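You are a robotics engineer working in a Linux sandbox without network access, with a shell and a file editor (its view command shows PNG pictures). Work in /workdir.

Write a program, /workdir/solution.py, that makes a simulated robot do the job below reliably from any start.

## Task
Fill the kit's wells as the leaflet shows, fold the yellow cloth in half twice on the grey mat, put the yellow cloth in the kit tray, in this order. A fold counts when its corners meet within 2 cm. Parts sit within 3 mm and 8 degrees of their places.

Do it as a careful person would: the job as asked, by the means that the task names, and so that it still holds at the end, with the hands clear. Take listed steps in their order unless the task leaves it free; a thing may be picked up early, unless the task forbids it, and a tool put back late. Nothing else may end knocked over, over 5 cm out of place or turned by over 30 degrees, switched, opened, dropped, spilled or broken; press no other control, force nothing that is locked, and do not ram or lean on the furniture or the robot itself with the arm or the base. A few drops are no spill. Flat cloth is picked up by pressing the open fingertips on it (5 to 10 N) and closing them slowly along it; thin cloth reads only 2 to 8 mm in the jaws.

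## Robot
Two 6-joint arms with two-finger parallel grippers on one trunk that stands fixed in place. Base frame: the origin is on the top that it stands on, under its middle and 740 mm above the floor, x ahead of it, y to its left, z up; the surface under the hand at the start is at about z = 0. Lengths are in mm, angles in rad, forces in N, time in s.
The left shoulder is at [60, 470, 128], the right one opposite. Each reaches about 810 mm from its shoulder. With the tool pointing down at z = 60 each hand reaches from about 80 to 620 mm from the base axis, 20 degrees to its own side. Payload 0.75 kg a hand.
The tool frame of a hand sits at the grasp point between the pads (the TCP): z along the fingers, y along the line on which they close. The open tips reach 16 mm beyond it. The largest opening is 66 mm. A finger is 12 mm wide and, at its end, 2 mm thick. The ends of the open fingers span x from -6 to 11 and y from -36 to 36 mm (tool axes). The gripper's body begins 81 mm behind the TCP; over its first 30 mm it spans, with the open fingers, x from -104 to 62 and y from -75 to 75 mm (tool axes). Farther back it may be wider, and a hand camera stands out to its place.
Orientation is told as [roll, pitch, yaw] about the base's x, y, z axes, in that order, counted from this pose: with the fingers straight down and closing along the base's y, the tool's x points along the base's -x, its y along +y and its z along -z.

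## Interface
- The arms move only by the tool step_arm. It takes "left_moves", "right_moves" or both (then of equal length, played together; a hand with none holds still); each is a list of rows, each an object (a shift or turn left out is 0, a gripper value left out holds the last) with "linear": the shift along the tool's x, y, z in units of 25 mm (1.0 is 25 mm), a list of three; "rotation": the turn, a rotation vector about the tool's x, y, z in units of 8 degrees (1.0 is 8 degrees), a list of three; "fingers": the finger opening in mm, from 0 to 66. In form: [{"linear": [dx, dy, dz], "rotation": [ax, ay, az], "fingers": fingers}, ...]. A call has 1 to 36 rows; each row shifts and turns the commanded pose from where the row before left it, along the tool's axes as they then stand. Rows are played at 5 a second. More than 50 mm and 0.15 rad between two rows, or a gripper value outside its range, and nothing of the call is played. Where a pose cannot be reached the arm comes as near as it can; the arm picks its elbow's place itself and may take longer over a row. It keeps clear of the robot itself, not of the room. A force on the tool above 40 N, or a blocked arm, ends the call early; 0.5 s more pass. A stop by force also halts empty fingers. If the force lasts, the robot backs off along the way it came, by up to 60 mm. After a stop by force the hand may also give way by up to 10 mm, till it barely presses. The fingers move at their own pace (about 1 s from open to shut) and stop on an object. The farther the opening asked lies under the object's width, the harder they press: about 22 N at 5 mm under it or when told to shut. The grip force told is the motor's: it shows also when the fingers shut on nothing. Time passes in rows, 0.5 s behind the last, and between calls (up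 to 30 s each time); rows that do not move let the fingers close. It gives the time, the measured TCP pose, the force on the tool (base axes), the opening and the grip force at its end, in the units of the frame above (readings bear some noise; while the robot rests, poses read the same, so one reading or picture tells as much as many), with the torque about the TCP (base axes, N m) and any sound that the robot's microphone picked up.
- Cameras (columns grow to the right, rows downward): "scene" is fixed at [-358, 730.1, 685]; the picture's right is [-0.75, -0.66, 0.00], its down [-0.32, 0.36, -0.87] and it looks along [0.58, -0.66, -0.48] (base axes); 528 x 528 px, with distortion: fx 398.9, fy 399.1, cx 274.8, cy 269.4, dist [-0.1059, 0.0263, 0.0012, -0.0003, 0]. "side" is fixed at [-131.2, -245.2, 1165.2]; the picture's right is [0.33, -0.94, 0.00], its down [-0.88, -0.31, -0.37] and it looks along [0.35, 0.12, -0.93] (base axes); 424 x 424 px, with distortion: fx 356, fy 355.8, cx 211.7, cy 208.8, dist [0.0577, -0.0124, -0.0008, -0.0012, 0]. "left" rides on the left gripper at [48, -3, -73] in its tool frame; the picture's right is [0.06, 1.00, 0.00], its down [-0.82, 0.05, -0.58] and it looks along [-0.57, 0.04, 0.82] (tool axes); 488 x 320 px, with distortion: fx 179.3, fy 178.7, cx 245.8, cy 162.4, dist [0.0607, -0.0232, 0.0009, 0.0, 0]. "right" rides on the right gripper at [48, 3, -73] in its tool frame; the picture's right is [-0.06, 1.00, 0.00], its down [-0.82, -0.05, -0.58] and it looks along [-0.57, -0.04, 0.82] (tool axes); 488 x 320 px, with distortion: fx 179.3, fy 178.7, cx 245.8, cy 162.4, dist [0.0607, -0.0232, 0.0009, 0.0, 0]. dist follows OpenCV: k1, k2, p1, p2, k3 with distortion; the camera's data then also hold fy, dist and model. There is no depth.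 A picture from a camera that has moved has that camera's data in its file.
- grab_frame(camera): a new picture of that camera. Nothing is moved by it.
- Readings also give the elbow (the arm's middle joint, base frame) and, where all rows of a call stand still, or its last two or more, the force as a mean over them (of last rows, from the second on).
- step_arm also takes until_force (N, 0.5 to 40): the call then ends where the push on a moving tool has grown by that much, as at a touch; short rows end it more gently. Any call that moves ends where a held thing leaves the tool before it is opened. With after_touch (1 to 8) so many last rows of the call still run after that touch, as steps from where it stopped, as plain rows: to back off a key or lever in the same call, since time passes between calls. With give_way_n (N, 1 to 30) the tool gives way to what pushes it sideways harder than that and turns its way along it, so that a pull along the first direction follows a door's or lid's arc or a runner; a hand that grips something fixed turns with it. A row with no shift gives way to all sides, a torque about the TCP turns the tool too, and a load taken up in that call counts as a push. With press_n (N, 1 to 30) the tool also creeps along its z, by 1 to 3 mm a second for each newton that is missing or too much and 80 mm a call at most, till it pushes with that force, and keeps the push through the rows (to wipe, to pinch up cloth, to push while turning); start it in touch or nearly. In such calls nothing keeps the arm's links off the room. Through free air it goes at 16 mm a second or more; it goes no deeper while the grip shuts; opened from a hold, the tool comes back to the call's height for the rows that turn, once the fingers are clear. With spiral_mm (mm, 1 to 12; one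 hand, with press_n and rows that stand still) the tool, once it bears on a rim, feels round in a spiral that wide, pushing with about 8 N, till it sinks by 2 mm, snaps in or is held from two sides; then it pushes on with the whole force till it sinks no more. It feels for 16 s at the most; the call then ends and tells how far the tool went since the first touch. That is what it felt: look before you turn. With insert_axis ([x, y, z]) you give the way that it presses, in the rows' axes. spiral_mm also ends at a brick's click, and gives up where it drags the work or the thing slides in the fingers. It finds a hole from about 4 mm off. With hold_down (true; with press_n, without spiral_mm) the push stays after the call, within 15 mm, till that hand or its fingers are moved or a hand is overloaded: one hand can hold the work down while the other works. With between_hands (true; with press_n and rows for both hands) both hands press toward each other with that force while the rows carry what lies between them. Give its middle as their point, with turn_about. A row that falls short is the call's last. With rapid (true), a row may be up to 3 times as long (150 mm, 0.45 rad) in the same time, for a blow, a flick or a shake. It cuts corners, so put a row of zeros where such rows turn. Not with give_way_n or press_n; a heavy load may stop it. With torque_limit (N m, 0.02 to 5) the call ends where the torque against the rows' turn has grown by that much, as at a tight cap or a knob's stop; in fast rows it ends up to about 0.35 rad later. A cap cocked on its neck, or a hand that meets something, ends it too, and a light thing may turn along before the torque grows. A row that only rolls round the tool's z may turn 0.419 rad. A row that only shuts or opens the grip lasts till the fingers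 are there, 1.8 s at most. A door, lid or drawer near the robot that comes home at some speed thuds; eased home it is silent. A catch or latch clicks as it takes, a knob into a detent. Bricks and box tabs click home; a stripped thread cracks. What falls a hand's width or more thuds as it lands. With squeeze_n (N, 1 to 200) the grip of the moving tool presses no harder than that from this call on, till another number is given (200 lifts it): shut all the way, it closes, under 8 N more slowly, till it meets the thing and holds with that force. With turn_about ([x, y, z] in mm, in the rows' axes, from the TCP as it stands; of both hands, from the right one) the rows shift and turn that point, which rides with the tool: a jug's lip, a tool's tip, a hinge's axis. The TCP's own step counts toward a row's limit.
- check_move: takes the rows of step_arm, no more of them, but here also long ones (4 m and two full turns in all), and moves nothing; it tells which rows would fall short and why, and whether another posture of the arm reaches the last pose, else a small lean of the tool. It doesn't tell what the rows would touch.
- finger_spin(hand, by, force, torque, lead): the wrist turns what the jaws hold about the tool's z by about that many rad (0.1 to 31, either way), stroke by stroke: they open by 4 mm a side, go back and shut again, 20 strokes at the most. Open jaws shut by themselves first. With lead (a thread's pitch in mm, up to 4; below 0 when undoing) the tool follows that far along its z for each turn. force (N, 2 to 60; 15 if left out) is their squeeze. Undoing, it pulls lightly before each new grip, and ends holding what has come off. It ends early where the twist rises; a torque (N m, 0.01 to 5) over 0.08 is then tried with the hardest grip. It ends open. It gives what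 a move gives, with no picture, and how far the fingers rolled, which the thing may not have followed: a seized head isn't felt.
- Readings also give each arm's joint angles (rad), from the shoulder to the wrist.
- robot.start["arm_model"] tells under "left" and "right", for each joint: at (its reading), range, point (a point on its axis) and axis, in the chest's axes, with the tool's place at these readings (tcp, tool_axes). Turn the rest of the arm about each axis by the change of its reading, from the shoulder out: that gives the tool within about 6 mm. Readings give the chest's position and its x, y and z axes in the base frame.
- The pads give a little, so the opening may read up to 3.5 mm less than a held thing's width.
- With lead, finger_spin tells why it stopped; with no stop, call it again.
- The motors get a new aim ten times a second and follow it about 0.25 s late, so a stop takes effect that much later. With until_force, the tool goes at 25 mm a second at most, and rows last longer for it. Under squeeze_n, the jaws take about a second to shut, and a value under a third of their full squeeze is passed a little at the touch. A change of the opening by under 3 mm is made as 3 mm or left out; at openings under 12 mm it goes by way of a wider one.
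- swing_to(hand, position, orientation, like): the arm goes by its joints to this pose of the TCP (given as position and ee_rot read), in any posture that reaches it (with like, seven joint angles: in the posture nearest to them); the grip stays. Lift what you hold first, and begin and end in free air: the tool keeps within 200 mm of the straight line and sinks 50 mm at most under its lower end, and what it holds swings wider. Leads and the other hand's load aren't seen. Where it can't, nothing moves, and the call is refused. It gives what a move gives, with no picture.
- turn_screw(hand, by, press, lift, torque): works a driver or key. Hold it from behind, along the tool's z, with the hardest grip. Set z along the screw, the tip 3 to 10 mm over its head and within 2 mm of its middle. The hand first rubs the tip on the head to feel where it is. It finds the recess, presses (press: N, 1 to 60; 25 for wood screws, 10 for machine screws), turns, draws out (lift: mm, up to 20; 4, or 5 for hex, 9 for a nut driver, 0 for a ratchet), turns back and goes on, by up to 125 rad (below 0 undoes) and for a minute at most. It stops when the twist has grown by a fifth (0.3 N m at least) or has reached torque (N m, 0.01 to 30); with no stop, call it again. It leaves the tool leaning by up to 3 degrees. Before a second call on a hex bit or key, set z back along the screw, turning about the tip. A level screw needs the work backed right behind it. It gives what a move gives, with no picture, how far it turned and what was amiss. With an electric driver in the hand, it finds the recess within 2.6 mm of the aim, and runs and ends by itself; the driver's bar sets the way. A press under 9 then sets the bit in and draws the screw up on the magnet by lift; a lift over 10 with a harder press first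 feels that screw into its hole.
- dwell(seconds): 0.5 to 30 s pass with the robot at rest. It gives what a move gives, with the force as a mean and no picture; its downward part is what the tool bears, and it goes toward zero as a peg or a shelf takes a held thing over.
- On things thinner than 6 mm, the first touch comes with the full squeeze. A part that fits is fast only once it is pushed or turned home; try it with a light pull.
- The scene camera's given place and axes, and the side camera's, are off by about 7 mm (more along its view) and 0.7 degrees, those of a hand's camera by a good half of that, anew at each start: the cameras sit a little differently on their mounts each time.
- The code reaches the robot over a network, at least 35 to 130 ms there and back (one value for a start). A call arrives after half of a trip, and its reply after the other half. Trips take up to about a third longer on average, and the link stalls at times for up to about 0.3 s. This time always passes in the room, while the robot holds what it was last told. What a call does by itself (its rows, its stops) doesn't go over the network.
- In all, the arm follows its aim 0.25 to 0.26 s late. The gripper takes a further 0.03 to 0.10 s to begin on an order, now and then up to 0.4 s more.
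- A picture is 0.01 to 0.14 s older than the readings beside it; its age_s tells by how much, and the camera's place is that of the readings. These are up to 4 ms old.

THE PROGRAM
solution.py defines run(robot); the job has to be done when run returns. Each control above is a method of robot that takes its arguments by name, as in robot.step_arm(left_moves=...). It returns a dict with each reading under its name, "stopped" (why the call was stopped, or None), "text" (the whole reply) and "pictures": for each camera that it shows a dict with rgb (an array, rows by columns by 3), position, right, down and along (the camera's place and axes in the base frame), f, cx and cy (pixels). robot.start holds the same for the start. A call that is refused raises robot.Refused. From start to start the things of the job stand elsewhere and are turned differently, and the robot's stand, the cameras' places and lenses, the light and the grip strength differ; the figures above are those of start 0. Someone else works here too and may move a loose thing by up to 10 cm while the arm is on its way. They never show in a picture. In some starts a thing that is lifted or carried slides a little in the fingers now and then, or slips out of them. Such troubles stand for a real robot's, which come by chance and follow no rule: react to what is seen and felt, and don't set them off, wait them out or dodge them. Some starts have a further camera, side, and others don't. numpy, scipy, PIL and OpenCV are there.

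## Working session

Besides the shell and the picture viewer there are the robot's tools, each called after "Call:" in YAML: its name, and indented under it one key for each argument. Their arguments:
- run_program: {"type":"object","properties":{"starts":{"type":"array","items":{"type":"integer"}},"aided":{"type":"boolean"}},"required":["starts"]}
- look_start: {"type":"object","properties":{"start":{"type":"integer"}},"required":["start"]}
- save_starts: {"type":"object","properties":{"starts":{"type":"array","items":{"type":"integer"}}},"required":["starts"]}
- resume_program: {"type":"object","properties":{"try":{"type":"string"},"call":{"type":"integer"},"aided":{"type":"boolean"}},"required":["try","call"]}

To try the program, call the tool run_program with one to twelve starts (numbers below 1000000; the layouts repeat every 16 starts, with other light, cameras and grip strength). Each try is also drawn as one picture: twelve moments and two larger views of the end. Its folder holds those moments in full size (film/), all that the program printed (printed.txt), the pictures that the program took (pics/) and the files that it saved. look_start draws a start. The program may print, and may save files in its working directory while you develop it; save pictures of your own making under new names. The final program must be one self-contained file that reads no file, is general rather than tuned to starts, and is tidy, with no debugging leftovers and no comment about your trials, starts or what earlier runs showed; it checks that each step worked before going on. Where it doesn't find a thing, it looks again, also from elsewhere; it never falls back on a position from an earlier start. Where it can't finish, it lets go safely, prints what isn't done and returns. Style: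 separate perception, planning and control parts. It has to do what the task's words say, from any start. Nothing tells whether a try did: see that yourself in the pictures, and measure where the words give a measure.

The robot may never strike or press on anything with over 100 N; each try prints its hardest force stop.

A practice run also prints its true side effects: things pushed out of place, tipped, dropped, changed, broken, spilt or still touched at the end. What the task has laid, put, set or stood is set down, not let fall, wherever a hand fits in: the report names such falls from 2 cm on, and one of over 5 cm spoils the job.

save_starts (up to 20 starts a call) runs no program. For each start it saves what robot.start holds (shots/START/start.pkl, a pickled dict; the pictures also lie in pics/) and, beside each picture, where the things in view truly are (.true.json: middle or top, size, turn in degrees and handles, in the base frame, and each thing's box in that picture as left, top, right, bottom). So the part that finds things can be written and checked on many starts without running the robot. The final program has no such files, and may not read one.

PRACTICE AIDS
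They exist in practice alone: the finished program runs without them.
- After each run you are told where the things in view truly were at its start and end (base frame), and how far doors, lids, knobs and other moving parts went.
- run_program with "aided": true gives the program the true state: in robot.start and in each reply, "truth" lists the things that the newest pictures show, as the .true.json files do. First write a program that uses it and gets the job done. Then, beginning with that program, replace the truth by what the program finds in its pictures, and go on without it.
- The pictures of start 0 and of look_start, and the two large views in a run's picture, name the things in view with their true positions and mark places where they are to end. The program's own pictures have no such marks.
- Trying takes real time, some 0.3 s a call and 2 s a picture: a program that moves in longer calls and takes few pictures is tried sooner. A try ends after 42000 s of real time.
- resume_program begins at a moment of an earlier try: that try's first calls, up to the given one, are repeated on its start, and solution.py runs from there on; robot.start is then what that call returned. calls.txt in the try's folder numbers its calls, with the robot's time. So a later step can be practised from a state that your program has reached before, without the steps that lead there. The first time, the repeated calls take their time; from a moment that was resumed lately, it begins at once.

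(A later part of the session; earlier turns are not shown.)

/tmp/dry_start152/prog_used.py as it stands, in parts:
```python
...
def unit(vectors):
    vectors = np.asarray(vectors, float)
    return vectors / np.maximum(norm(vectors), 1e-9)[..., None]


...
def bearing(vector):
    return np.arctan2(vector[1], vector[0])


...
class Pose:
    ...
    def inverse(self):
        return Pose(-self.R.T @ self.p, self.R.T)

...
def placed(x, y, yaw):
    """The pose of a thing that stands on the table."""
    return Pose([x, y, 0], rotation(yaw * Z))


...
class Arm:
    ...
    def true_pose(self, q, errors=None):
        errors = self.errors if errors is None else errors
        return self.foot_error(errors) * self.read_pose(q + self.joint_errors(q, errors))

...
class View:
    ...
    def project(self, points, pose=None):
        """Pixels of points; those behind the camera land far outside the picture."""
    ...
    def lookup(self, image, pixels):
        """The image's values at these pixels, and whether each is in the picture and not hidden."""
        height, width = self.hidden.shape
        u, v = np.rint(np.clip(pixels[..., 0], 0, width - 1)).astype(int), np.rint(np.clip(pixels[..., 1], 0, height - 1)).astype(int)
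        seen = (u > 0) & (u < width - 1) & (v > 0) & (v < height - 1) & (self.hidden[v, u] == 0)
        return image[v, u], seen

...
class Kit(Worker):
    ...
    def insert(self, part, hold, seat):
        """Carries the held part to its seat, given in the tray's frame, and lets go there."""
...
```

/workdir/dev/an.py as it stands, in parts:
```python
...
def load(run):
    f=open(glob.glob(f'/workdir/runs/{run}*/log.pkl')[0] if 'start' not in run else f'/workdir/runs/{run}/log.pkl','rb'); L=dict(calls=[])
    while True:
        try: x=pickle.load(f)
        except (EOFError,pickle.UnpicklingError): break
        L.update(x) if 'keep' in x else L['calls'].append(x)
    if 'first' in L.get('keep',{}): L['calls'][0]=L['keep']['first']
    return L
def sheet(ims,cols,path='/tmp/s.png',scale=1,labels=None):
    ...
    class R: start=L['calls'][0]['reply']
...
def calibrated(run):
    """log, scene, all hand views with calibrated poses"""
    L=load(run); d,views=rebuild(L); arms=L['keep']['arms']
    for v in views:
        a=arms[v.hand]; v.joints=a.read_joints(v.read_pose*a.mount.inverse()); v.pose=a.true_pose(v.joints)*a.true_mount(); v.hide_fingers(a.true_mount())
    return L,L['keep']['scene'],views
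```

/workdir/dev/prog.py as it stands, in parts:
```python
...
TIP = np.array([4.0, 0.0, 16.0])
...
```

```bash
cd /workdir && cat runs/040_start153/log.txt | cut -c1-260 | tail -70
```

```text
[27 25s] mats [(387, 268), (388, 268), (323, 248)]
[27 25s] agreeing 2767
[27 25s] parts [array([ 347.9, -130.4,    0. ]), array([ 356.1, -299.4,    0. ]), array([ 316.5, -405.6,    0. ]), array([350.7,  50.3,   0. ]), array([ 275. , -473.6,    0. ])]
[30 47s] aim swab tube [-0.3  0.   0. ]
[32 49s] aim swab tube [-0.5 -0.3  0. ]
[33 50s] gripped 24.4 [ 3.3  0.1 10.9]
[36 54s] held [-0.5  0.1 -1.9] [ 0.1 -0.   0. ] 24.4
[36 54s] tray fit 50 [-0.1 -0.4  0. ]
[36 54s] lined [0.5 1.  1.5]
[39 59s] down [ 1.6 -0.7  1.2] [ 1.4  1.6 -0.8] 24.4
[42 61s] seen swab tube 1.0 9
[44 64s] aim air blower [-0.6  0.2  0. ]
[46 67s] aim air blower [-1.2  2.   0. ]
[48 69s] gripped 34.2 [4.  0.1 9.8]
[51 73s] held [-0.9 -0.2 -1.1] [ 0.  -1.7  0. ] 34.2
[51 73s] tray fit 48 [0.6 0.8 0. ]
[54 77s] lined [-0.2 -0.6 -0.1]
[57 82s] down [ 3.4 -1.6  1.5] [1.1 0.6 1.7] 34.2
[60 85s] seen air blower 1.0 41
[62 87s] aim dust brush [ 0.5 -0.6  0. ]
[65 90s] aim dust brush [ 0.3 -0.   0. ]
[67 92s] gripped 19.7 [ 4.  -0.7  9.6]
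[70 95s] held [-0.4 -0.6 -3.5] [ 0.7 -1.2 -0. ] 19.7
[70 95s] tray fit 48 [ 0.2 -1.4  0. ]
[72 97s] lined [ 0.5 -0.9 -0.6]
[75 101s] down [-0.2  0.7 25.7] [ 2.3 -0.2 -2.4] 19.7
[77 102s] held [ 0.3  0.8 -0.2] [-0.4  0.6  0. ] 19.7
[77 102s] tray fit 50 [-0.5 -0.2  0. ]
[80 105s] lined [ 0.3 -0.3  0.4]
[83 110s] down [0.9 0.5 2.9] [1.  0.9 1.1] 19.7
[86 113s] seen dust brush 1.0 15
[89 117s] aim spray bottle [-0.8  1.7  0. ]
[93 122s] aim spray bottle [-0.5 -0.7  0. ]
[94 123s] gripped 30.4 [ 3.8  0.3 10.4]
[97 127s] held [-0.7 -0.1 -1.2] [-0.   0.1  0. ] 30.4
[97 127s] tray fit 52 [-0.1  0.1  0. ]
[99 129s] lined [0.1 1.3 0.7]
[102 134s] down [-0.1  0.3  1.6] [-0.2 -0.4 -2.5] 30.4
[105 136s] seen spray bottle 1.0 24
[108 141s] Traceback (most recent call last):
  File "/workdir/dev/harness.py", line 29, in run
    try: body(r)
         ~~~~^^^
  File "/workdir/dev/job.py", line 45, in body
    try: P.run(r)
         ~~~~~^^^
  File "/workdir/dev/prog.py", line 2425, in run
    kit.fill()
    ~~~~~~~~^^
  File "/workdir/dev/prog.py", line 2180, in fill
    self.put_in(part)
    ~~~~~~~~~~~^^^^^^
  File "/workdir/dev/prog.py", line 2198, in put_in
    self.find(part, [at_height(self.scene.parts.pop(part).p, 0)])
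    ~~~~~~~~~^^^^^^^^^^^^^^^^^^^^^^^^^^^^^^^^^^^^^^^^^^^^^^^^^^^^
  File "/workdir/dev/prog.py", line 2208, in find
    pose = search_part(views, part, self.scene)
  File "/workdir/dev/prog.py", line 853, in search_part
    best = places[scores.argmax()]
                  ^^^^^^^^^^^^^
AttributeError: 'int' object has no attribute 'argmax'

[108 141s] real 403
```

```bash
cd /workdir && for s in 151 152 154 155 156 157 158 159 160 161 162; do echo "== $s"; grep -E "\] (smooth|stow|clasp|stands|RESULT (second|smooth|stow)|MOVE (smooth|stow)|pinched r [-0-9]+N gap [0-9.]+$|touch r [^l]*$)" runs/040_start$s/log.txt | awk '/RESULT second/{p=1} p{print} /RESULT stow/{p=0}' | grep -vE "hang|land" | cut -c1-220; done | head -230
```

```text
== 151
[278 395s] RESULT second fold pairs [5, 7, 9, 12, 14, 16] C [[-106, -85, 1], [-120, -76, 3], [-119, -80, 5], [-114, -86, 6]] 24.0 | seen 25 [148, 150, 152, 156] 1.3 4.7 ok
[278 395s] MOVE smooth -4 {'right': (array([163.8,  43.1,   5.7]), array([ 10.,  -7., -99.]), array([ 11.,  -6., -99.]))}
[284 406s] touch r [-1.2 -1.4  1.5]
[287 408s] stands r [-0.8 -0.  -1.3]
[289 408s] clasp down [[-133, -72, 1], [-146, -62, 3], [-145, -67, 5], [-139, -73, 6]] [[0, 0, 4]] [38.1] 25.0
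[290 410s] pinched r 3N gap 3.0
[292 410s] smooth pinch [[-117, -70, 1], [-130, -61, 4], [-129, -65, 5], [-117, -71, 8]] [[0, 0, 9]] [3.0] 29.0
[304 418s] smooth left [[-139, -62, 1], [-152, -52, 4], [-151, -55, 6], [-123, -69, 6]] [[0, 0, 79]] [15.9] 32.0
[313 426s] RESULT smooth pairs [4, 14, 16, 18, 31, 33] C [[-124, -67, 1], [-137, -58, 4], [-135, -61, 6], [-108, -75, 6]] 32.0 | seen 25 [143, 146, 160, 164] 7.6 12.3 not
[321 436s] stands l [0.2 0.1 0.4]
[388 517s] stands l [-0.7  0.4  0.1] r [-0.5 -0.   0.4]
[494 673s] touch r [ 1.2 -1.1  2.1]
[496 682s] pinched r 8N gap 5.2
[532 718s] RESULT second fold pairs [3, 5, 7, 10, 15, 16] C [[-96, -106, 1], [-104, -104, 6], [-110, -101, 6], [-108, -100, 8]] 20.0 | seen 25 [148, 150, 152, 158] 3.4 7.0 ok
[532 718s] MOVE smooth -4 {'right': (array([162.3,  44.5,   5.7]), array([ 11.,  -6., -99.]), array([ 11.,  -6., -99.]))}
[542 733s] touch r [ 0.3 -0.6  4. ]
[544 735s] stands r [-0.2  1.6  0.1]
[546 735s] clasp down [[-130, -79, 1], [-137, -75, 6], [-143, -72, 6], [-139, -72, 8]] [[0, 0, 6]] [38.1] 19.0
[547 737s] pinched r 2N gap 3.3
[549 737s] smooth pinch [[-118, -77, 1], [-125, -73, 6], [-132, -70, 6], [-129, -70, 8]] [[0, 0, 6]] [3.3] 29.0
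[562 746s] smooth left [[-136, -73, 1], [-144, -68, 6], [-149, -63, 6], [-147, -64, 7]] [[0, 0, 84]] [16.3] 16.0
[571 754s] RESULT smooth pairs [2, 5, 7, 11, 16, 17] C [[-121, -78, 1], [-129, -73, 6], [-134, -68, 6], [-132, -69, 7]] 16.0 | seen 25 [146, 149, 152, 159] 5.8 7.2 not
[577 763s] stands l [ 0.8 -0.9  0.1]
== 152
[377 543s] RESULT second fold pairs [4, 16, 18, 25, 40, 42] C [[-94, -97, 5], [-105, -83, 1], [-129, -75, 1], [-95, -96, 1]] 25.0 | seen 26 [143, 145, 169, 177] 12.9 22.8 not
[382 550s] stands l [0.5 0.1 0.4]
[455 659s] stands l [0.8 0.3 2.6] r [-0.5  1.5 -0.3]
== 154
[371 519s] RESULT second fold pairs [4, 6, 6, 8, 8, 8] C [[-107, -92, 7], [-107, -90, 1], [-113, -90, 2], [-114, -88, 5]] 19.0 | seen 25 [149, 149, 152, 153] 0.6 3.4 ok
[371 519s] MOVE smooth -4 {'right': (array([168.7,  41.8,   5.7]), array([ 10.,  -6., -99.]), array([ 11.,  -6., -99.]))}
[381 533s] touch r [-2.7 -2.5  5.6]
[382 534s] stands r [ 1.2  0.6 -0.4]
[384 534s] clasp down [[-136, -75, 7], [-136, -73, 1], [-142, -73, 2], [-142, -70, 5]] [[0, 0, 5]] [37.8] 19.0
[385 536s] pinched r 0N gap 3.8
[387 536s] smooth pinch [[-113, -76, 5], [-121, -69, 1], [-128, -70, 2], [-128, -67, 5]] [[0, 0, 5]] [3.8] 28.0
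[399 545s] smooth left [[-130, -74, 2], [-145, -65, 1], [-151, -65, 1], [-151, -62, 6]] [[0, 0, 81]] [16.8] 21.0
[408 554s] RESULT smooth pairs [6, 7, 9, 18, 23, 25] C [[-113, -75, 2], [-128, -66, 1], [-135, -66, 1], [-134, -62, 6]] 21.0 | seen 25 [146, 146, 155, 156] 4.6 9.5 not
[416 564s] stands l [-0.6  0.3 -0.3]
[512 708s] stands r [-1.7 -0.2 -3.9] l [-0.  -1.3 -0.4]
== 155
[239 330s] RESULT second fold pairs [5, 5, 5, 11, 11, 15] C [[-109, -95, 6], [-100, -96, 1], [-110, -96, 1], [-114, -93, 4]] 16.0 | seen 25 [147, 150, 152, 154] 2.4 2.9 ok
[239 330s] MOVE smooth -4 {'right': (array([162.4,  42.6,   5.7]), array([ 10.,  -6., -99.]), array([ 11.,  -6., -99.]))}
[248 342s] touch r [-2.  -0.1  0.8]
[249 343s] stands r [-0.1  0.6 -0.3]
[251 343s] clasp down [[-142, -72, 6], [-132, -74, 1], [-143, -72, 1], [-146, -69, 4]] [[0, 0, 5]] [37.7] 15.0
[252 345s] pinched r 1N gap 3.3
[254 345s] smooth pinch [[-103, -88, 3], [-117, -74, 1], [-127, -74, 1], [-131, -69, 3]] [[0, 0, 7]] [3.3] 35.0
[267 354s] smooth left [[-120, -85, 3], [-135, -72, 1], [-145, -70, 1], [-149, -67, 4]] [[0, 0, 84]] [16.3] 19.0
[276 363s] RESULT smooth pairs [6, 10, 15, 20, 29, 34] C [[-105, -88, 3], [-120, -75, 1], [-130, -73, 1], [-134, -70, 4]] 19.0 | seen 26 [143, 150, 161, 164] 8.8 15.8 not
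[281 370s] stands l [ 0.3  0.4 -0.4]
[340 450s] stands r [ 0.6 -1.3 -1.8] l [ 0.9 -0.1 -0.7]
[462 646s] touch r [ 2.6 -0.4  2. ]
[464 655s] pinched r 7N gap 5.2
[502 698s] RESULT second fold pairs [6, 6, 10, 11, 16, 16] C [[-106, -99, 5], [-105, -94, 1], [-115, -93, 2], [-120, -91, 3]] 21.0 | seen 25 [149, 149, 150, 160] 2.4 6.5 not
[510 708s] stands l [-0.7  0.4  0.6]
[572 784s] stands l [ 1.2 -0.5 -0.3] r [-0.7 -1.  -0.5]
== 156
[275 403s] RESULT second fold pairs [4, 7, 15, 15, 20, 21] C [[-110, -86, 5], [-93, -97, 1], [-100, -98, 2], [-112, -88, 2]] 21.0 | seen 25 [145, 151, 152, 159] 4.2 8.8 not
[286 415s] stands l [ 0.3 -0.6  0.7]
[358 514s] stands r [-0.7 -0.3 -0.7] l [ 0.   0.2 -0.1]
[478 712s] touch r [ 2.8 -0.5  6. ]
[480 717s] pinched r 7N gap 3.1
[512 756s] RESULT second fold pairs [4, 7, 7, 14, 16, 20] C [[-107, -94, 5], [-92, -92, 1], [-106, -94, 1], [-112, -90, 2]] 18.0 | seen 25 [146, 151, 151, 152] 3.2 3.3 ok
[512 756s] MOVE smooth -4 {'right': (array([159.9,  41.6,   5.7]), array([ 10.,  -6., -99.]), array([ 11.,  -6., -99.]))}
[522 770s] touch r [-1.5 -0.5  4. ]
[525 773s] stands r [-0.8  0.  -2.1]
[527 773s] clasp down [[-143, -69, 5], [-127, -69, 1], [-141, -69, 1], [-147, -64, 2]] [[0, 0, 4]] [38.2] 18.0
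[528 775s] pinched r 0N gap 4.0
[530 775s] smooth pinch [[-131, -69, 4], [-116, -69, 1], [-130, -70, 1], [-134, -65, 2]] [[0, 0, 6]] [4.0] 24.0
[542 782s] smooth left [[-145, -71, 5], [-132, -71, 1], [-145, -71, 2], [-148, -66, 3]] [[0, 0, 82]] [16.7] 17.0
[551 791s] RESULT smooth pairs [3, 6, 6, 13, 13, 17] C [[-131, -73, 5], [-119, -73, 1], [-131, -73, 2], [-135, -68, 3]] 17.0 | seen 25 [147, 150, 150, 152] 2.6 2.3 ok
[553 792s] MOVE stow -16 {'right': (array([145.4, -23.5,   5.7]), array([ 11.,  -5., -99.]), array([   0.,    0., -100.]))}
[563 807s] touch r [ 0.8 -0.1  2.6]
[564 807s] stands r [-0.9  0.1 -0.7]
[566 807s] clasp down [[-142, -68, 5], [-130, -69, 1], [-143, -69, 2], [-146, -64, 3]] [[0, 0, 5]] [38.0] 17.0
[567 810s] pinched r 0N gap 3.4
[569 810s] stow pinch [[-109, -80, 5], [-113, -73, 1], [-125, -73, 2], [-128, -68, 3]] [[0, 0, 6]] [3.4] 35.0
[581 820s] stow left [[-119, -92, 5], [-152, -71, 5], [-156, -72, 7], [-158, -67, 8]] [[0, 0, 87]] [16.4] 23.0
[589 826s] RESULT stow pairs [5, 5, 8, 39, 42, 46] C [[-103, -81, 5], [-134, -57, 5], [-138, -58, 7], [-140, -53, 8]] 23.0 | seen 26 [143, 146, 164, 170] 10.0 20.9 not
== 157
[281 403s] RESULT second fold pairs [4, 6, 8, 12, 13, 16] C [[-94, -101, 1], [-106, -99, 4], [-109, -101, 6], [-103, -98, 9]] 18.0 | seen 25 [151, 151, 152, 154] 1.6 3.5 ok
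[281 403s] MOVE smooth -4 {'right': (array([161.7,  43.4,   5.7]), array([ 11.,  -6., -99.]), array([ 11.,  -6., -99.]))}
[289 416s] touch r [ 1.  -1.4  0.8]
[291 417s] stands r [ 0.3 -0.2  0.6]
[293 417s] clasp down [[-131, -73, 1], [-142, -69, 4], [-146, -71, 6], [-139, -69, 9]] [[0, 0, 6]] [38.1] 18.0
[294 419s] pinched r 1N gap 4.5
[296 419s] smooth pinch [[-118, -73, 1], [-130, -67, 4], [-134, -69, 5], [-128, -68, 9]] [[0, 0, 8]] [4.5] 23.0
[308 428s] smooth left [[-139, -70, 1], [-149, -65, 4], [-153, -65, 6], [-146, -64, 8]] [[0, 0, 83]] [16.5] 16.0
[317 436s] RESULT smooth pairs [4, 5, 7, 12, 13, 16] C [[-123, -72, 1], [-134, -66, 4], [-137, -67, 6], [-131, -66, 8]] 16.0 | seen 25 [149, 152, 152, 152] 0.8 4.9 ok
[322 444s] stands l [-0.2  0.8 -0.2]
[381 523s] stands l [-0.5 -0.2 -0.1] r [-0.   0.4  0.3]
== 158
[283 395s] RESULT second fold pairs [3, 7, 8, 17, 18, 20] C [[-114, -86, 9], [-100, -92, 1], [-117, -87, 2], [-117, -84, 8]] 17.0 | seen 25 [147, 150, 154, 156] 3.6 5.1 ok
[283 395s] MOVE smooth -4 {'right': (array([164.2,  43.8,   5.7]), array([ 10.,  -7., -99.]), array([ 11.,  -6., -99.]))}
[292 408s] touch r [-0.6 -0.5  5.9]
[293 410s] stands r [ 0.2 -0.4  0.2]
[295 410s] clasp down [[-142, -68, 9], [-129, -75, 1], [-145, -69, 2], [-145, -66, 8]] [[0, 0, 6]] [38.0] 18.0
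[296 412s] pinched r -1N gap 4.0
[298 412s] smooth pinch [[-129, -69, 10], [-115, -75, 1], [-131, -69, 2], [-131, -66, 8]] [[0, 0, 8]] [4.0] 23.0
[310 420s] smooth left [[-142, -68, 10], [-128, -73, 1], [-146, -69, 2], [-145, -65, 8]] [[0, 0, 80]] [17.2] 15.0
[319 429s] RESULT smooth pairs [5, 7, 9, 17, 18, 20] C [[-128, -71, 10], [-114, -76, 1], [-131, -72, 2], [-131, -68, 8]] 15.0 | seen 25 [147, 149, 155, 155] 3.8 5.1 ok
[327 439s] stands l [ 0.  -0.1 -0.9]
[390 531s] stands r [ 0.1 -0.5 -0.3] l [-0.3  1.2 -0.7]
[523 764s] touch r [ 1.2 -0.3  2.5]
[525 772s] pinched r 8N gap 6.6
[556 811s] RESULT second fold pairs [4, 5, 8, 16, 19, 22] C [[-90, -101, 1], [-92, -100, 5], [-109, -90, 4], [-94, -96, 6]] 23.0 | seen 26 [148, 153, 154, 159] 4.6 12.7 not
[568 824s] stands l [-0.5 -0.7 -0. ]
== 159
[283 426s] RESULT second fold pairs [4, 5, 6, 8, 10, 11] C [[-110, -90, 10], [-106, -86, 1], [-111, -88, 2], [-113, -88, 8]] 13.0 | seen 25 [147, 148, 151, 152] 1.8 2.3 ok
[283 426s] MOVE smooth -4 {'right': (array([161.2,  42.5,   5.7]), array([ 10.,  -7., -99.]), array([ 11.,  -6., -99.]))}
[293 440s] touch r [-0.6 -1.8  5.2]
[295 442s] stands r [ 0.5  1.1 -0.1]
[297 442s] clasp down [[-139, -71, 10], [-135, -67, 1], [-140, -69, 2], [-142, -69, 8]] [[0, 0, 6]] [38.0] 13.0
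[298 445s] pinched r 1N gap 3.6
[300 445s] smooth pinch [[-128, -71, 10], [-123, -67, 1], [-129, -68, 2], [-130, -69, 8]] [[0, 0, 7]] [3.6] 23.0
[313 454s] smooth left [[-144, -74, 10], [-141, -70, 1], [-145, -72, 2], [-147, -73, 8]] [[0, 0, 79]] [16.5] 14.0
[322 463s] RESULT smooth pairs [4, 5, 6, 8, 10, 10] C [[-128, -75, 10], [-124, -71, 1], [-129, -73, 2], [-131, -73, 8]] 14.0 | seen 25 [147, 147, 149, 150] 1.3 1.7 ok
[324 464s] MOVE stow -15 {'right': (array([140.9, -24. ,   5.7]), array([ 11.,  -5., -99.]), array([   0.,    0., -100.]))}
[331 476s] touch r [-0.6 -0.6  0.7]
[331 476s] stands r [0.7 0.3 0.8]
[333 476s] clasp down [[-141, -72, 10], [-137, -68, 1], [-142, -70, 2], [-144, -70, 8]] [[0, 0, 7]] [38.0] 14.0
[334 478s] pinched r 1N gap 4.4
[336 478s] stow pinch [[-126, -72, 10], [-123, -68, 1], [-128, -69, 2], [-129, -70, 8]] [[0, 0, 6]] [4.4] 23.0
[349 490s] stow left [[-153, -79, 14], [-152, -77, 5], [-154, -76, 6], [-155, -77, 13]] [[0, 0, 84]] [17.3] 17.0
[357 497s] RESULT stow pairs [2, 3, 7, 9, 9, 9] C [[-133, -68, 14], [-132, -66, 5], [-134, -65, 6], [-135, -66, 13]] 17.0 | seen 24 [146, 147, 147, 150] 1.4 1.6 ok
[623 906s] RESULT second fold pairs [5, 7, 8, 13, 13, 17] C [[-109, -84, 8], [-98, -87, 1], [-111, -86, 1], [-114, -84, 4]] 18.0 | seen 25 [147, 150, 151, 155] 3.0 3.0 ok
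[623 906s] MOVE smooth -4 {'right': (array([165.6,  39.7,   5.7]), array([ 10.,  -6., -99.]), array([ 11.,  -6., -99.]))}
[632 920s] touch r [ 0.1 -1.1  6.3]
[633 922s] stands r [ 0.1 -0.7  0.6]
[635 922s] clasp down [[-141, -67, 8], [-130, -71, 1], [-144, -68, 1], [-147, -67, 4]] [[0, 0, 6]] [37.8] 18.0
[636 924s] pinched r 1N gap 3.6
[638 924s] smooth pinch [[-128, -67, 7], [-119, -72, 1], [-130, -70, 1], [-133, -67, 4]] [[0, 0, 7]] [3.6] 24.0
[651 933s] smooth left [[-146, -63, 8], [-138, -68, 1], [-149, -66, 1], [-151, -64, 4]] [[0, 0, 82]] [16.5] 17.0
[660 942s] RESULT smooth pairs [4, 7, 8, 11, 12, 14] C [[-130, -66, 8], [-122, -71, 1], [-133, -69, 1], [-136, -66, 4]] 17.0 | seen 25 [146, 148, 151, 152] 2.6 3.3 ok
[662 944s] MOVE stow -17 {'right': (array([139.9, -23.5,   5.7]), array([ 11.,  -6., -99.]), array([   0.,    0., -100.]))}
[672 958s] touch r [-0.1 -0.7  3. ]
[673 959s] stands r [ 0.1  0.5 -0.7]
[675 959s] clasp down [[-140, -68, 8], [-132, -72, 1], [-143, -70, 1], [-145, -68, 4]] [[0, 0, 5]] [38.0] 17.0
[676 961s] pinched r 1N gap 4.0
[678 961s] stow pinch [[-125, -68, 7], [-117, -73, 1], [-128, -71, 1], [-131, -68, 4]] [[0, 0, 7]] [4.0] 26.0
[690 972s] stow left [[-157, -68, 13], [-153, -72, 5], [-158, -70, 6], [-161, -68, 9]] [[0, 0, 84]] [16.7] 18.0
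[698 979s] RESULT stow pairs [5, 5, 6, 7, 10, 10] C [[-137, -57, 13], [-133, -61, 5], [-138, -59, 6], [-141, -56, 9]] 18.0 | seen 24 [145, 146, 150, 151] 1.9 2.9 ok
== 160
[270 390s] RESULT second fold pairs [5, 7, 8, 9, 10, 14] C [[-106, -92, 1], [-112, -87, 4], [-119, -90, 6], [-113, -90, 8]] 16.0 | seen 25 [148, 149, 152, 155] 1.9 2.5 ok
[270 390s] MOVE smooth -4 {'right': (array([164.3,  46.5,   5.7]), array([ 10.,  -7., -99.]), array([ 11.,  -6., -99.]))}
[280 404s] touch r [-1.8  0.5  0.8]
[281 405s] stands r [-0.   0.9  0.2]
[283 405s] clasp down [[-132, -71, 1], [-138, -66, 4], [-145, -68, 6], [-139, -69, 8]] [[0, 0, 6]] [38.0] 15.0
[284 407s] pinched r 1N gap 3.6
[286 407s] smooth pinch [[-121, -68, 1], [-128, -62, 4], [-135, -64, 5], [-130, -65, 8]] [[0, 0, 7]] [3.6] 26.0
[298 416s] smooth left [[-135, -73, 1], [-144, -69, 4], [-149, -69, 6], [-144, -70, 8]] [[0, 0, 81]] [16.4] 15.0
[307 425s] RESULT smooth pairs [4, 5, 6, 10, 12, 15] C [[-121, -74, 1], [-129, -69, 4], [-134, -70, 6], [-129, -71, 8]] 15.0 | seen 25 [147, 150, 151, 151] 0.7 3.0 ok
[312 433s] stands l [-0.  -0.1  0.8]
[362 497s] stands l [-0.1 -0.7 -0.1]
[422 590s] stands l [ 1.7 -1.   1.3] r [ 0.5 -1.3 -2.3]
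[607 878s] touch r [ 2.  -0.6  5.3]
[609 883s] pinched r 3N gap 2.9
[642 923s] RESULT second fold pairs [5, 5, 9, 11, 11, 13] C [[-92, -93, 1], [-103, -91, 1], [-105, -95, 2], [-102, -99, 4]] 17.0 | seen 25 [146, 151, 152, 154] 2.5 4.1 ok
[642 923s] MOVE smooth -4 {'right': (array([161.3,  40. ,   5.7]), array([ 10.,  -6., -99.]), array([ 11.,  -6., -99.]))}
[650 936s] touch r [ 0.1 -0.6  3.7]
[651 937s] stands r [-0.3  0.6 -0.2]
[653 937s] clasp down [[-129, -69, 1], [-139, -66, 1], [-142, -70, 2], [-139, -74, 4]] [[0, 0, 6]] [38.0] 17.0
[654 939s] pinched r 1N gap 4.4
[656 939s] smooth pinch [[-119, -70, 1], [-130, -67, 1], [-130, -71, 2], [-128, -76, 4]] [[0, 0, 6]] [4.4] 25.0
[668 948s] smooth left [[-137, -70, 1], [-148, -66, 1], [-147, -70, 2], [-145, -75, 4]] [[0, 0, 82]] [17.2] 16.0
[677 957s] RESULT smooth pairs [4, 5, 10, 10, 10, 11] C [[-121, -71, 1], [-132, -68, 1], [-131, -72, 2], [-130, -76, 4]] 16.0 | seen 25 [147, 150, 151, 153] 1.8 3.1 ok
[679 958s] MOVE stow -20 {'right': (array([143.4, -25.3,   5.7]), array([ 11.,  -6., -99.]), array([   0.,    0., -100.]))}
[688 971s] touch r [-1.1 -1.   3.3]
[689 972s] stands r [ 0.5 -0.2 -0.8]
[691 972s] clasp down [[-131, -71, 1], [-142, -68, 1], [-141, -72, 2], [-140, -77, 4]] [[0, 0, 5]] [38.0] 17.0
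[692 974s] pinched r 1N gap 3.6
[694 974s] stow pinch [[-119, -72, 1], [-129, -69, 1], [-128, -73, 2], [-126, -77, 4]] [[0, 0, 7]] [3.6] 23.0
[705 984s] stow left [[-146, -80, 5], [-154, -77, 5], [-153, -77, 7], [-152, -79, 9]] [[0, 0, 85]] [16.6] 19.0
[713 990s] RESULT stow pairs [2, 3, 5, 7, 8, 9] C [[-130, -67, 5], [-138, -64, 5], [-137, -64, 7], [-136, -66, 9]] 19.0 | seen 24 [146, 148, 148, 149] 1.0 2.5 ok
== 161
[305 428s] RESULT second fold pairs [5, 7, 8, 9, 14, 16] C [[-104, -98, 5], [-91, -94, 1], [-100, -93, 1], [-107, -98, 1]] 27.0 | seen 25 [146, 151, 152, 152] 2.6 3.2 ok
[305 428s] MOVE smooth -4 {'right': (array([156.5,  41.5,   5.7]), array([ 10.,  -6., -99.]), array([ 11.,  -6., -99.]))}
[313 441s] touch r [ 0.6 -0.9  6.7]
[316 443s] stands r [ 0.8  0.9 -0.9]
[318 443s] clasp down [[-138, -70, 6], [-127, -68, 1], [-135, -66, 1], [-142, -70, 2]] [[0, 0, 5]] [38.0] 27.0
[319 445s] pinched r 0N gap 3.6
[321 445s] smooth pinch [[-130, -72, 6], [-118, -70, 1], [-128, -68, 1], [-134, -72, 2]] [[0, 0, 6]] [3.6] 30.0
[333 453s] smooth left [[-147, -65, 7], [-138, -64, 1], [-147, -62, 1], [-151, -63, 3]] [[0, 0, 83]] [16.8] 17.0
[342 462s] RESULT smooth pairs [4, 6, 7, 9, 10, 13] C [[-134, -65, 7], [-126, -64, 1], [-135, -62, 1], [-138, -64, 3]] 17.0 | seen 25 [147, 149, 150, 152] 2.3 3.0 ok
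[352 473s] stands l [ 0.1 -0.2 -0.3]
[410 545s] stands r [0.3 0.  0.6] l [-0.5 -0.2  0.7]
== 162
[354 490s] RESULT second fold pairs [4, 6, 9, 12, 12, 14] C [[-110, -96, 6], [-102, -89, 1], [-114, -90, 1], [-115, -93, 3]] 17.0 | seen 25 [147, 151, 153, 153] 1.6 2.6 ok
[354 490s] MOVE smooth -4 {'right': (array([165.1,  44.1,   5.7]), array([ 10.,  -6., -99.]), array([ 11.,  -6., -99.]))}
[362 502s] touch r [-0.3 -0.5  0.8]
[362 502s] stands r [0.4 0.3 0.9]
[364 502s] clasp down [[-140, -74, 6], [-131, -68, 1], [-143, -67, 1], [-145, -71, 3]] [[0, 0, 7]] [37.7] 17.0
[365 504s] pinched r 0N gap 4.1
[367 504s] smooth pinch [[-132, -71, 6], [-123, -66, 1], [-135, -66, 1], [-135, -69, 3]] [[0, 0, 7]] [4.1] 22.0
[380 512s] smooth left [[-143, -77, 7], [-135, -72, 1], [-146, -72, 1], [-147, -74, 4]] [[0, 0, 83]] [16.8] 15.0
[389 521s] RESULT smooth pairs [4, 5, 8, 10, 11, 12] C [[-130, -75, 7], [-122, -71, 1], [-133, -71, 1], [-134, -73, 4]] 15.0 | seen 25 [148, 150, 151, 152] 0.6 2.7 ok
[391 522s] MOVE stow -19 {'right': (array([143.7, -26.7,   5.7]), array([ 11.,  -6., -99.]), array([   0.,    0., -100.]))}
[397 533s] touch r [0.9 0.  1. ]
[400 535s] stands r [ 0.3 -0.4 -1.1]
[402 535s] clasp down [[-140, -77, 7], [-133, -73, 1], [-143, -73, 1], [-143, -74, 4]] [[0, 0, 5]] [38.1] 15.0
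[403 537s] pinched r 0N gap 3.7
[405 537s] stow pinch [[-126, -77, 7], [-119, -74, 1], [-129, -73, 1], [-130, -75, 4]] [[0, 0, 8]] [3.7] 20.0
[417 547s] stow left [[-160, -76, 10], [-156, -74, 5], [-162, -74, 6], [-163, -75, 9]] [[0, 0, 86]] [16.8] 17.0
[425 554s] RESULT stow pairs [3, 3, 5, 6, 7, 8] C [[-141, -61, 10], [-137, -60, 5], [-143, -59, 6], [-144, -60, 9]] 17.0 | seen 24 [146, 147, 149, 150] 1.7 2.0 ok
[660 916s] RESULT second fold pairs [4, 8, 9, 12, 13, 17] C [[-100, -103, 8], [-91, -108, 1], [-105, -105, 2], [-108, -104, 4]] 21.0 | seen 25 [146, 149, 152, 152] 2.6 3.9 ok
[660 916s] MOVE smooth -4 {'right': (array([155.6,  46.2,   5.7]), array([ 11.,  -6., -99.]), array([ 11.,  -6., -99.]))}
[670 930s] touch r [ 0.7 -0.9  5.9]
[671 931s] stands r [0.  0.5 0.2]
[673 931s] clasp down [[-136, -69, 8], [-128, -75, 1], [-141, -70, 2], [-144, -69, 4]] [[0, 0, 6]] [37.6] 22.0
[674 933s] pinched r 1N gap 5.3
[676 933s] smooth pinch [[-101, -88, 5], [-114, -77, 1], [-127, -73, 2], [-129, -71, 4]] [[0, 0, 6]] [5.3] 36.0
[689 942s] smooth left [[-116, -92, 5], [-130, -83, 1], [-143, -79, 2], [-145, -76, 4]] [[0, 0, 83]] [18.0] 18.0
[698 950s] RESULT smooth pairs [5, 13, 17, 17, 30, 34] C [[-101, -92, 5], [-115, -82, 1], [-128, -79, 2], [-131, -76, 4]] 18.0 | seen 26 [143, 149, 159, 163] 7.3 13.0 not
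[706 960s] stands l [ 0.2  0.1 -0.1]
```

```bash
cd /workdir && cat > dev/peek3.py <<'E'
import sys,re; sys.path.insert(0,'/workdir/dev')
from an import *
# peek3.py cam cols RUN/k...  : the k-th 'clasp down' snap and the one after it
ims=[];lab=[]
for x in sys.argv[3:]:
    run,k=x.split('/'); L=load(run); S=L['keep']['snaps']; i=[j for j,s in enumerate(S) if s[0]=='clasp down'][int(k)]
    for tag,a,b in S[i:i+2]:
        for c in L['calls'][a:b]:
            if c['name']=='grab_frame' and c['kw']['camera']==sys.argv[1]:
                im=np.asarray(c['reply']['pictures'][sys.argv[1]]['rgb'])[40:240,115:375].astype(float)
                y=(im[...,0]+im[...,1])/2-im[...,2]>50; lo,hi=np.percentile(im[y][:,1],[1,99.5]); g=np.clip((im[...,1]-lo)/(hi-lo),0,1)*215+40
                im=np.where(y[...,None],g[...,None]*[1,1,.6],im*.8)
                ims.append(cv2.resize(np.clip(im,0,255),None,fx=1.8,fy=1.8,interpolation=cv2.INTER_CUBIC)); lab.append(f"{x[9:]} {tag}")
sheet(ims,int(sys.argv[2]),labels=lab)
E
python3 dev/peek3.py right 4 040_start154/0 040_start155/0 040_start156/1 040_start162/2 040_start159/0 040_start159/1 040_start160/0 040_start162/0
```

```text
(no output)
```

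View /tmp/s.png

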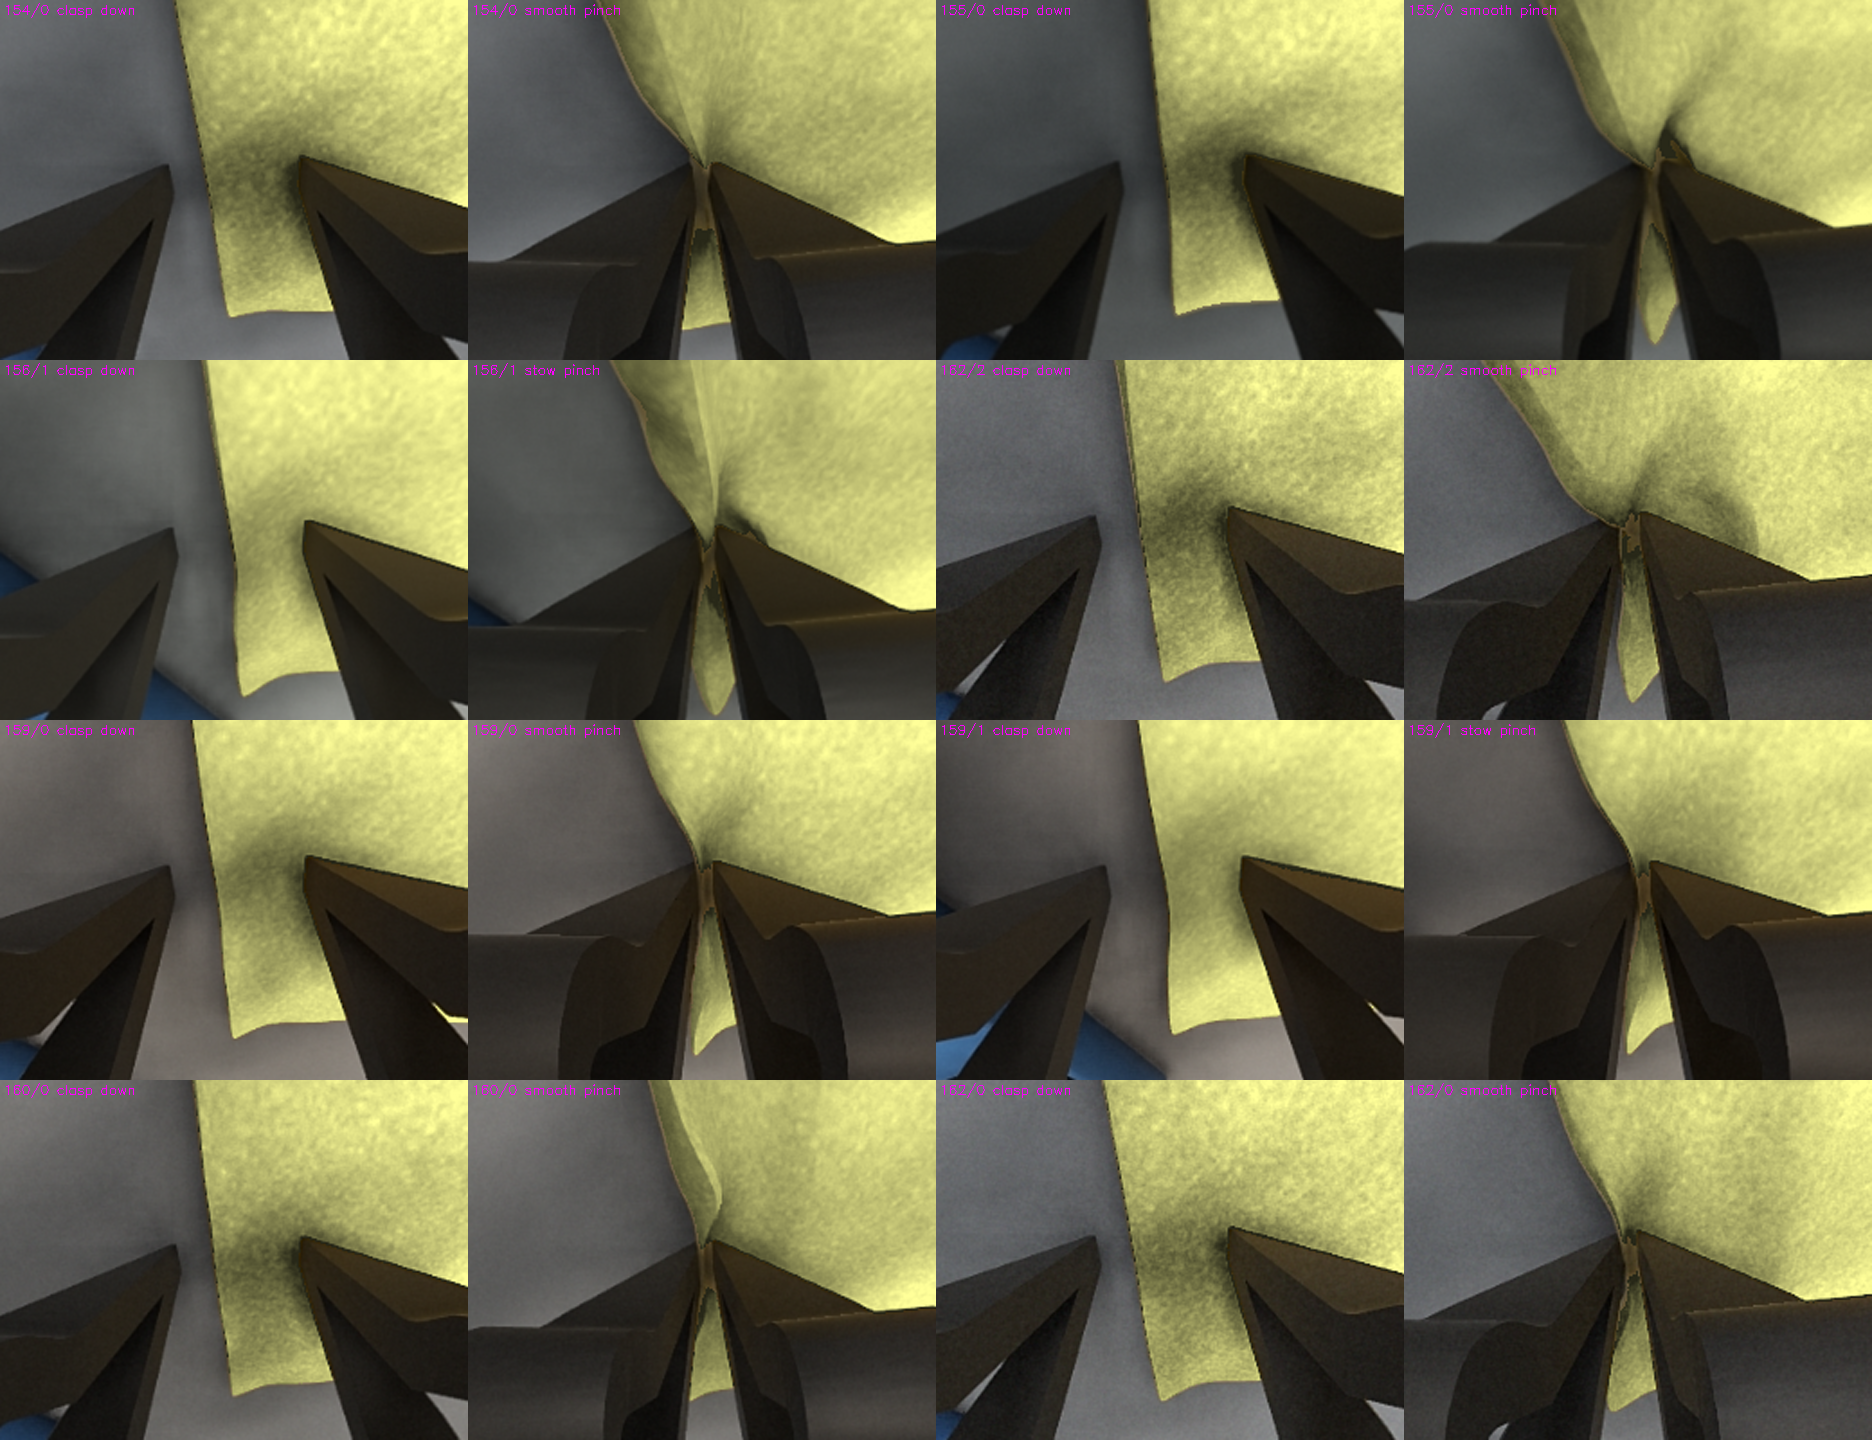

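```bash
cd /workdir && cat > dev/clasp_an.py <<'E'
import sys,re; sys.path.insert(0,'/workdir/dev')
from an import *
for run in sys.argv[1:]:
    L,sc,vs=calibrated(run); S=L['keep']['snaps']; off=L['keep']['off']; arm=L['keep']['arms']['right']
    for n,i in enumerate([j for j,s in enumerate(S) if s[0]=='clasp down']):
        out=[]
        for tag,a,b in S[i:i+2]:
            v=[v for v in vs if a<=v.index<b and v.hand=='right'][0]; pose=arm.true_pose(v.joints); t=L['calls'][b-1]['truth']['yellow cloth']
            out.append((v,pose,off(np.array(t['own_corners'])),t['top_z']))
        v,pose,C,top=out[0]; ax=unit((pose(TIP)-C.mean(0))*[1,1,0]); ax=unit(pose.R[:,1]*[1,1,0])*np.sign(pose.R[:,1]@ax)
        f=placed(*pose(TIP)[:2],bearing(ax)); g=f.inverse()
        side=np.sign(pose.R[:,1]@ax)
        fin=lambda pose,gap,s: g(pose(TIP+s*side*gap/2*Y))
        # fold edge in the picture at height 10, at y=-25..25
        xs=np.arange(-15,30,.25); e=[]
        for y in (-20,20,40):
            pts=f(np.c_[xs,0*xs+y,0*xs+10]); val,seen=v.lookup(v.yellowness,v.project(pts)); k=np.flatnonzero((val>.45)&seen); e.append(xs[k[-1]] if len(k) else np.nan)
        i0,i1=fin(pose,v.gap,-1),fin(out[1][1],out[1][0].gap,-1); o0=fin(pose,v.gap,1)
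        d=(g(out[1][2])-g(C))[:,0]
        print(run[9:],n,'BAD ' if np.ptp(d)>5 else 'good','edge-inner',np.array(e)-i0[0],'inner z',round(i0[2],1),'outer z',round(o0[2],1),'inner moved',i1-i0,'corners moved',d,'back',round(np.median(g(C)[:,0])-i0[0]),'top',top,out[1][3],'gap',out[1][0].gap)
E
python3 dev/clasp_an.py 040_start{151,154,155,156,157,158,159,160,161,162}; grep -c "clasp down" runs/039*/log.txt runs/038*/log.txt
```

```text
151 0 BAD  edge-inner [27.5 27.  26. ] inner z 4.3 outer z 4.2 inner moved [-1.4 -3.4  4.5] corners moved [-2.4 -2.4 -2.4  4. ] back -124 top 25.0 29.0 gap 3.0
151 1 good edge-inner [24.3 23.  22.8] inner z 5.8 outer z 5.7 inner moved [-2.  -1.   0.8] corners moved [-8.1 -8.1 -8.1 -9.4] back -119 top 19.0 29.0 gap 3.3
154 0 BAD  edge-inner [26.6 25.4 25.4] inner z 4.8 outer z 4.4 inner moved [-1.5 -1.6  0.7] corners moved [ 6.2 -2.7 -3.1 -3.6] back -120 top 19.0 28.0 gap 3.8
155 0 BAD  edge-inner [24.1 23.1 23.6] inner z 5.6 outer z 5.6 inner moved [-1.7 -1.9  1.4] corners moved [20.4 -3.4 -2.9 -3.9] back -124 top 15.0 35.0 gap 3.3
156 0 good edge-inner [23.8 22.3 22.3] inner z 3.7 outer z 3.6 inner moved [-2.5 -0.7  2. ] corners moved [-7.5 -8.4 -8.4 -7. ] back -123 top 18.0 24.0 gap 4.0
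156 1 BAD  edge-inner [22.  20.5 21.5] inner z 4.9 outer z 5.0 inner moved [-3.9  0.4  1.3] corners moved [12.4 -4.1 -3.6 -2.7] back -123 top 17.0 35.0 gap 3.4
157 0 good edge-inner [25.5 24.8 24.5] inner z 6.6 outer z 6.6 inner moved [-2.7 -0.6  1.1] corners moved [-6.7 -7.2 -7.2 -8.1] back -122 top 18.0 23.0 gap 4.5
158 0 good edge-inner [23.7 23.2 24. ] inner z 5.8 outer z 5.6 inner moved [-2.7 -2.3  1.9] corners moved [-5.9 -5.6 -5.1 -5.6] back -125 top 18.0 23.0 gap 4.0
159 0 good edge-inner [25.5 24.7 25.2] inner z 5.6 outer z 5.7 inner moved [-1.1 -1.6  1.2] corners moved [-6.4 -6.4 -6.9 -6.4] back -120 top 13.0 23.0 gap 3.6
159 1 good edge-inner [23.  21.2 22.7] inner z 6.5 outer z 6.3 inner moved [-2.5 -1.2 -0.1] corners moved [-4.5 -4.5 -4.9 -4.5] back -122 top 14.0 23.0 gap 4.4
159 2 good edge-inner [23.6 22.9 23.1] inner z 6.4 outer z 6.2 inner moved [-0.7 -0.2  1. ] corners moved [-4.5 -6.1 -4.8 -4.5] back -123 top 18.0 24.0 gap 3.6
159 3 good edge-inner [22.5 21.5 22.7] inner z 5.2 outer z 5.0 inner moved [-2.1 -0.5  1.9] corners moved [-3.5 -3.5 -3.5 -4. ] back -122 top 17.0 26.0 gap 4.0
160 0 good edge-inner [26.2 26.  25. ] inner z 6.1 outer z 5.9 inner moved [-2.  -1.9  1.4] corners moved [-7.2 -8.6 -8.6 -8.6] back -120 top 15.0 26.0 gap 3.6
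160 1 good edge-inner [23.2 23.5 23.7] inner z 5.7 outer z 5.5 inner moved [-3.1 -0.3  0.6] corners moved [ -9.3 -10.6  -7.9  -8.8] back -120 top 17.0 25.0 gap 4.4
160 2 good edge-inner [22.7 21.7 22.2] inner z 5.1 outer z 4.9 inner moved [-1.9 -1.5  1.7] corners moved [-6.2 -6.2 -6.2 -5.3] back -121 top 17.0 23.0 gap 3.6
161 0 good edge-inner [25.2 24.7 25. ] inner z 4.7 outer z 4.6 inner moved [-1.2  0.4  1.4] corners moved [ -9.8  -9.8 -10.6  -9.8] back -118 top 27.0 30.0 gap 3.6
162 0 good edge-inner [26.6 26.8 26.6] inner z 6.6 outer z 6.3 inner moved [-1.  -3.5  0.4] corners moved [-8.9 -9.8 -9.3 -8.4] back -123 top 17.0 22.0 gap 4.1
162 1 good edge-inner [24.  23.3 24. ] inner z 4.8 outer z 4.8 inner moved [-2.9  0.1  3.4] corners moved [-6.3 -6.3 -6.3 -6.3] back -123 top 15.0 20.0 gap 3.7
162 2 BAD  edge-inner [23.8 24.3 23.8] inner z 5.9 outer z 5.8 inner moved [-2.5 -2.1  0.1] corners moved [16.6 -3.8 -4.7 -3.8] back -120 top 22.0 36.0 gap 5.3
runs/039_start140/log.txt:0
runs/039_start141/log.txt:0
runs/039_start142/log.txt:0
runs/039_start143/log.txt:0
runs/039_start144/log.txt:0
runs/039_start145/log.txt:0
runs/039_start146/log.txt:0
runs/039_start147/log.txt:0
runs/039_start148/log.txt:0
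runs/039_start149/log.txt:0
runs/039_start150/log.txt:0
runs/038_start129/log.txt:0
runs/038_start130/log.txt:0
runs/038_start131/log.txt:0
runs/038_start132/log.txt:0
runs/038_start133/log.txt:0
runs/038_start134/log.txt:0
runs/038_start135/log.txt:0
runs/038_start136/log.txt:0
runs/038_start137/log.txt:0
runs/038_start138/log.txt:0
runs/038_start139/log.txt:0
```

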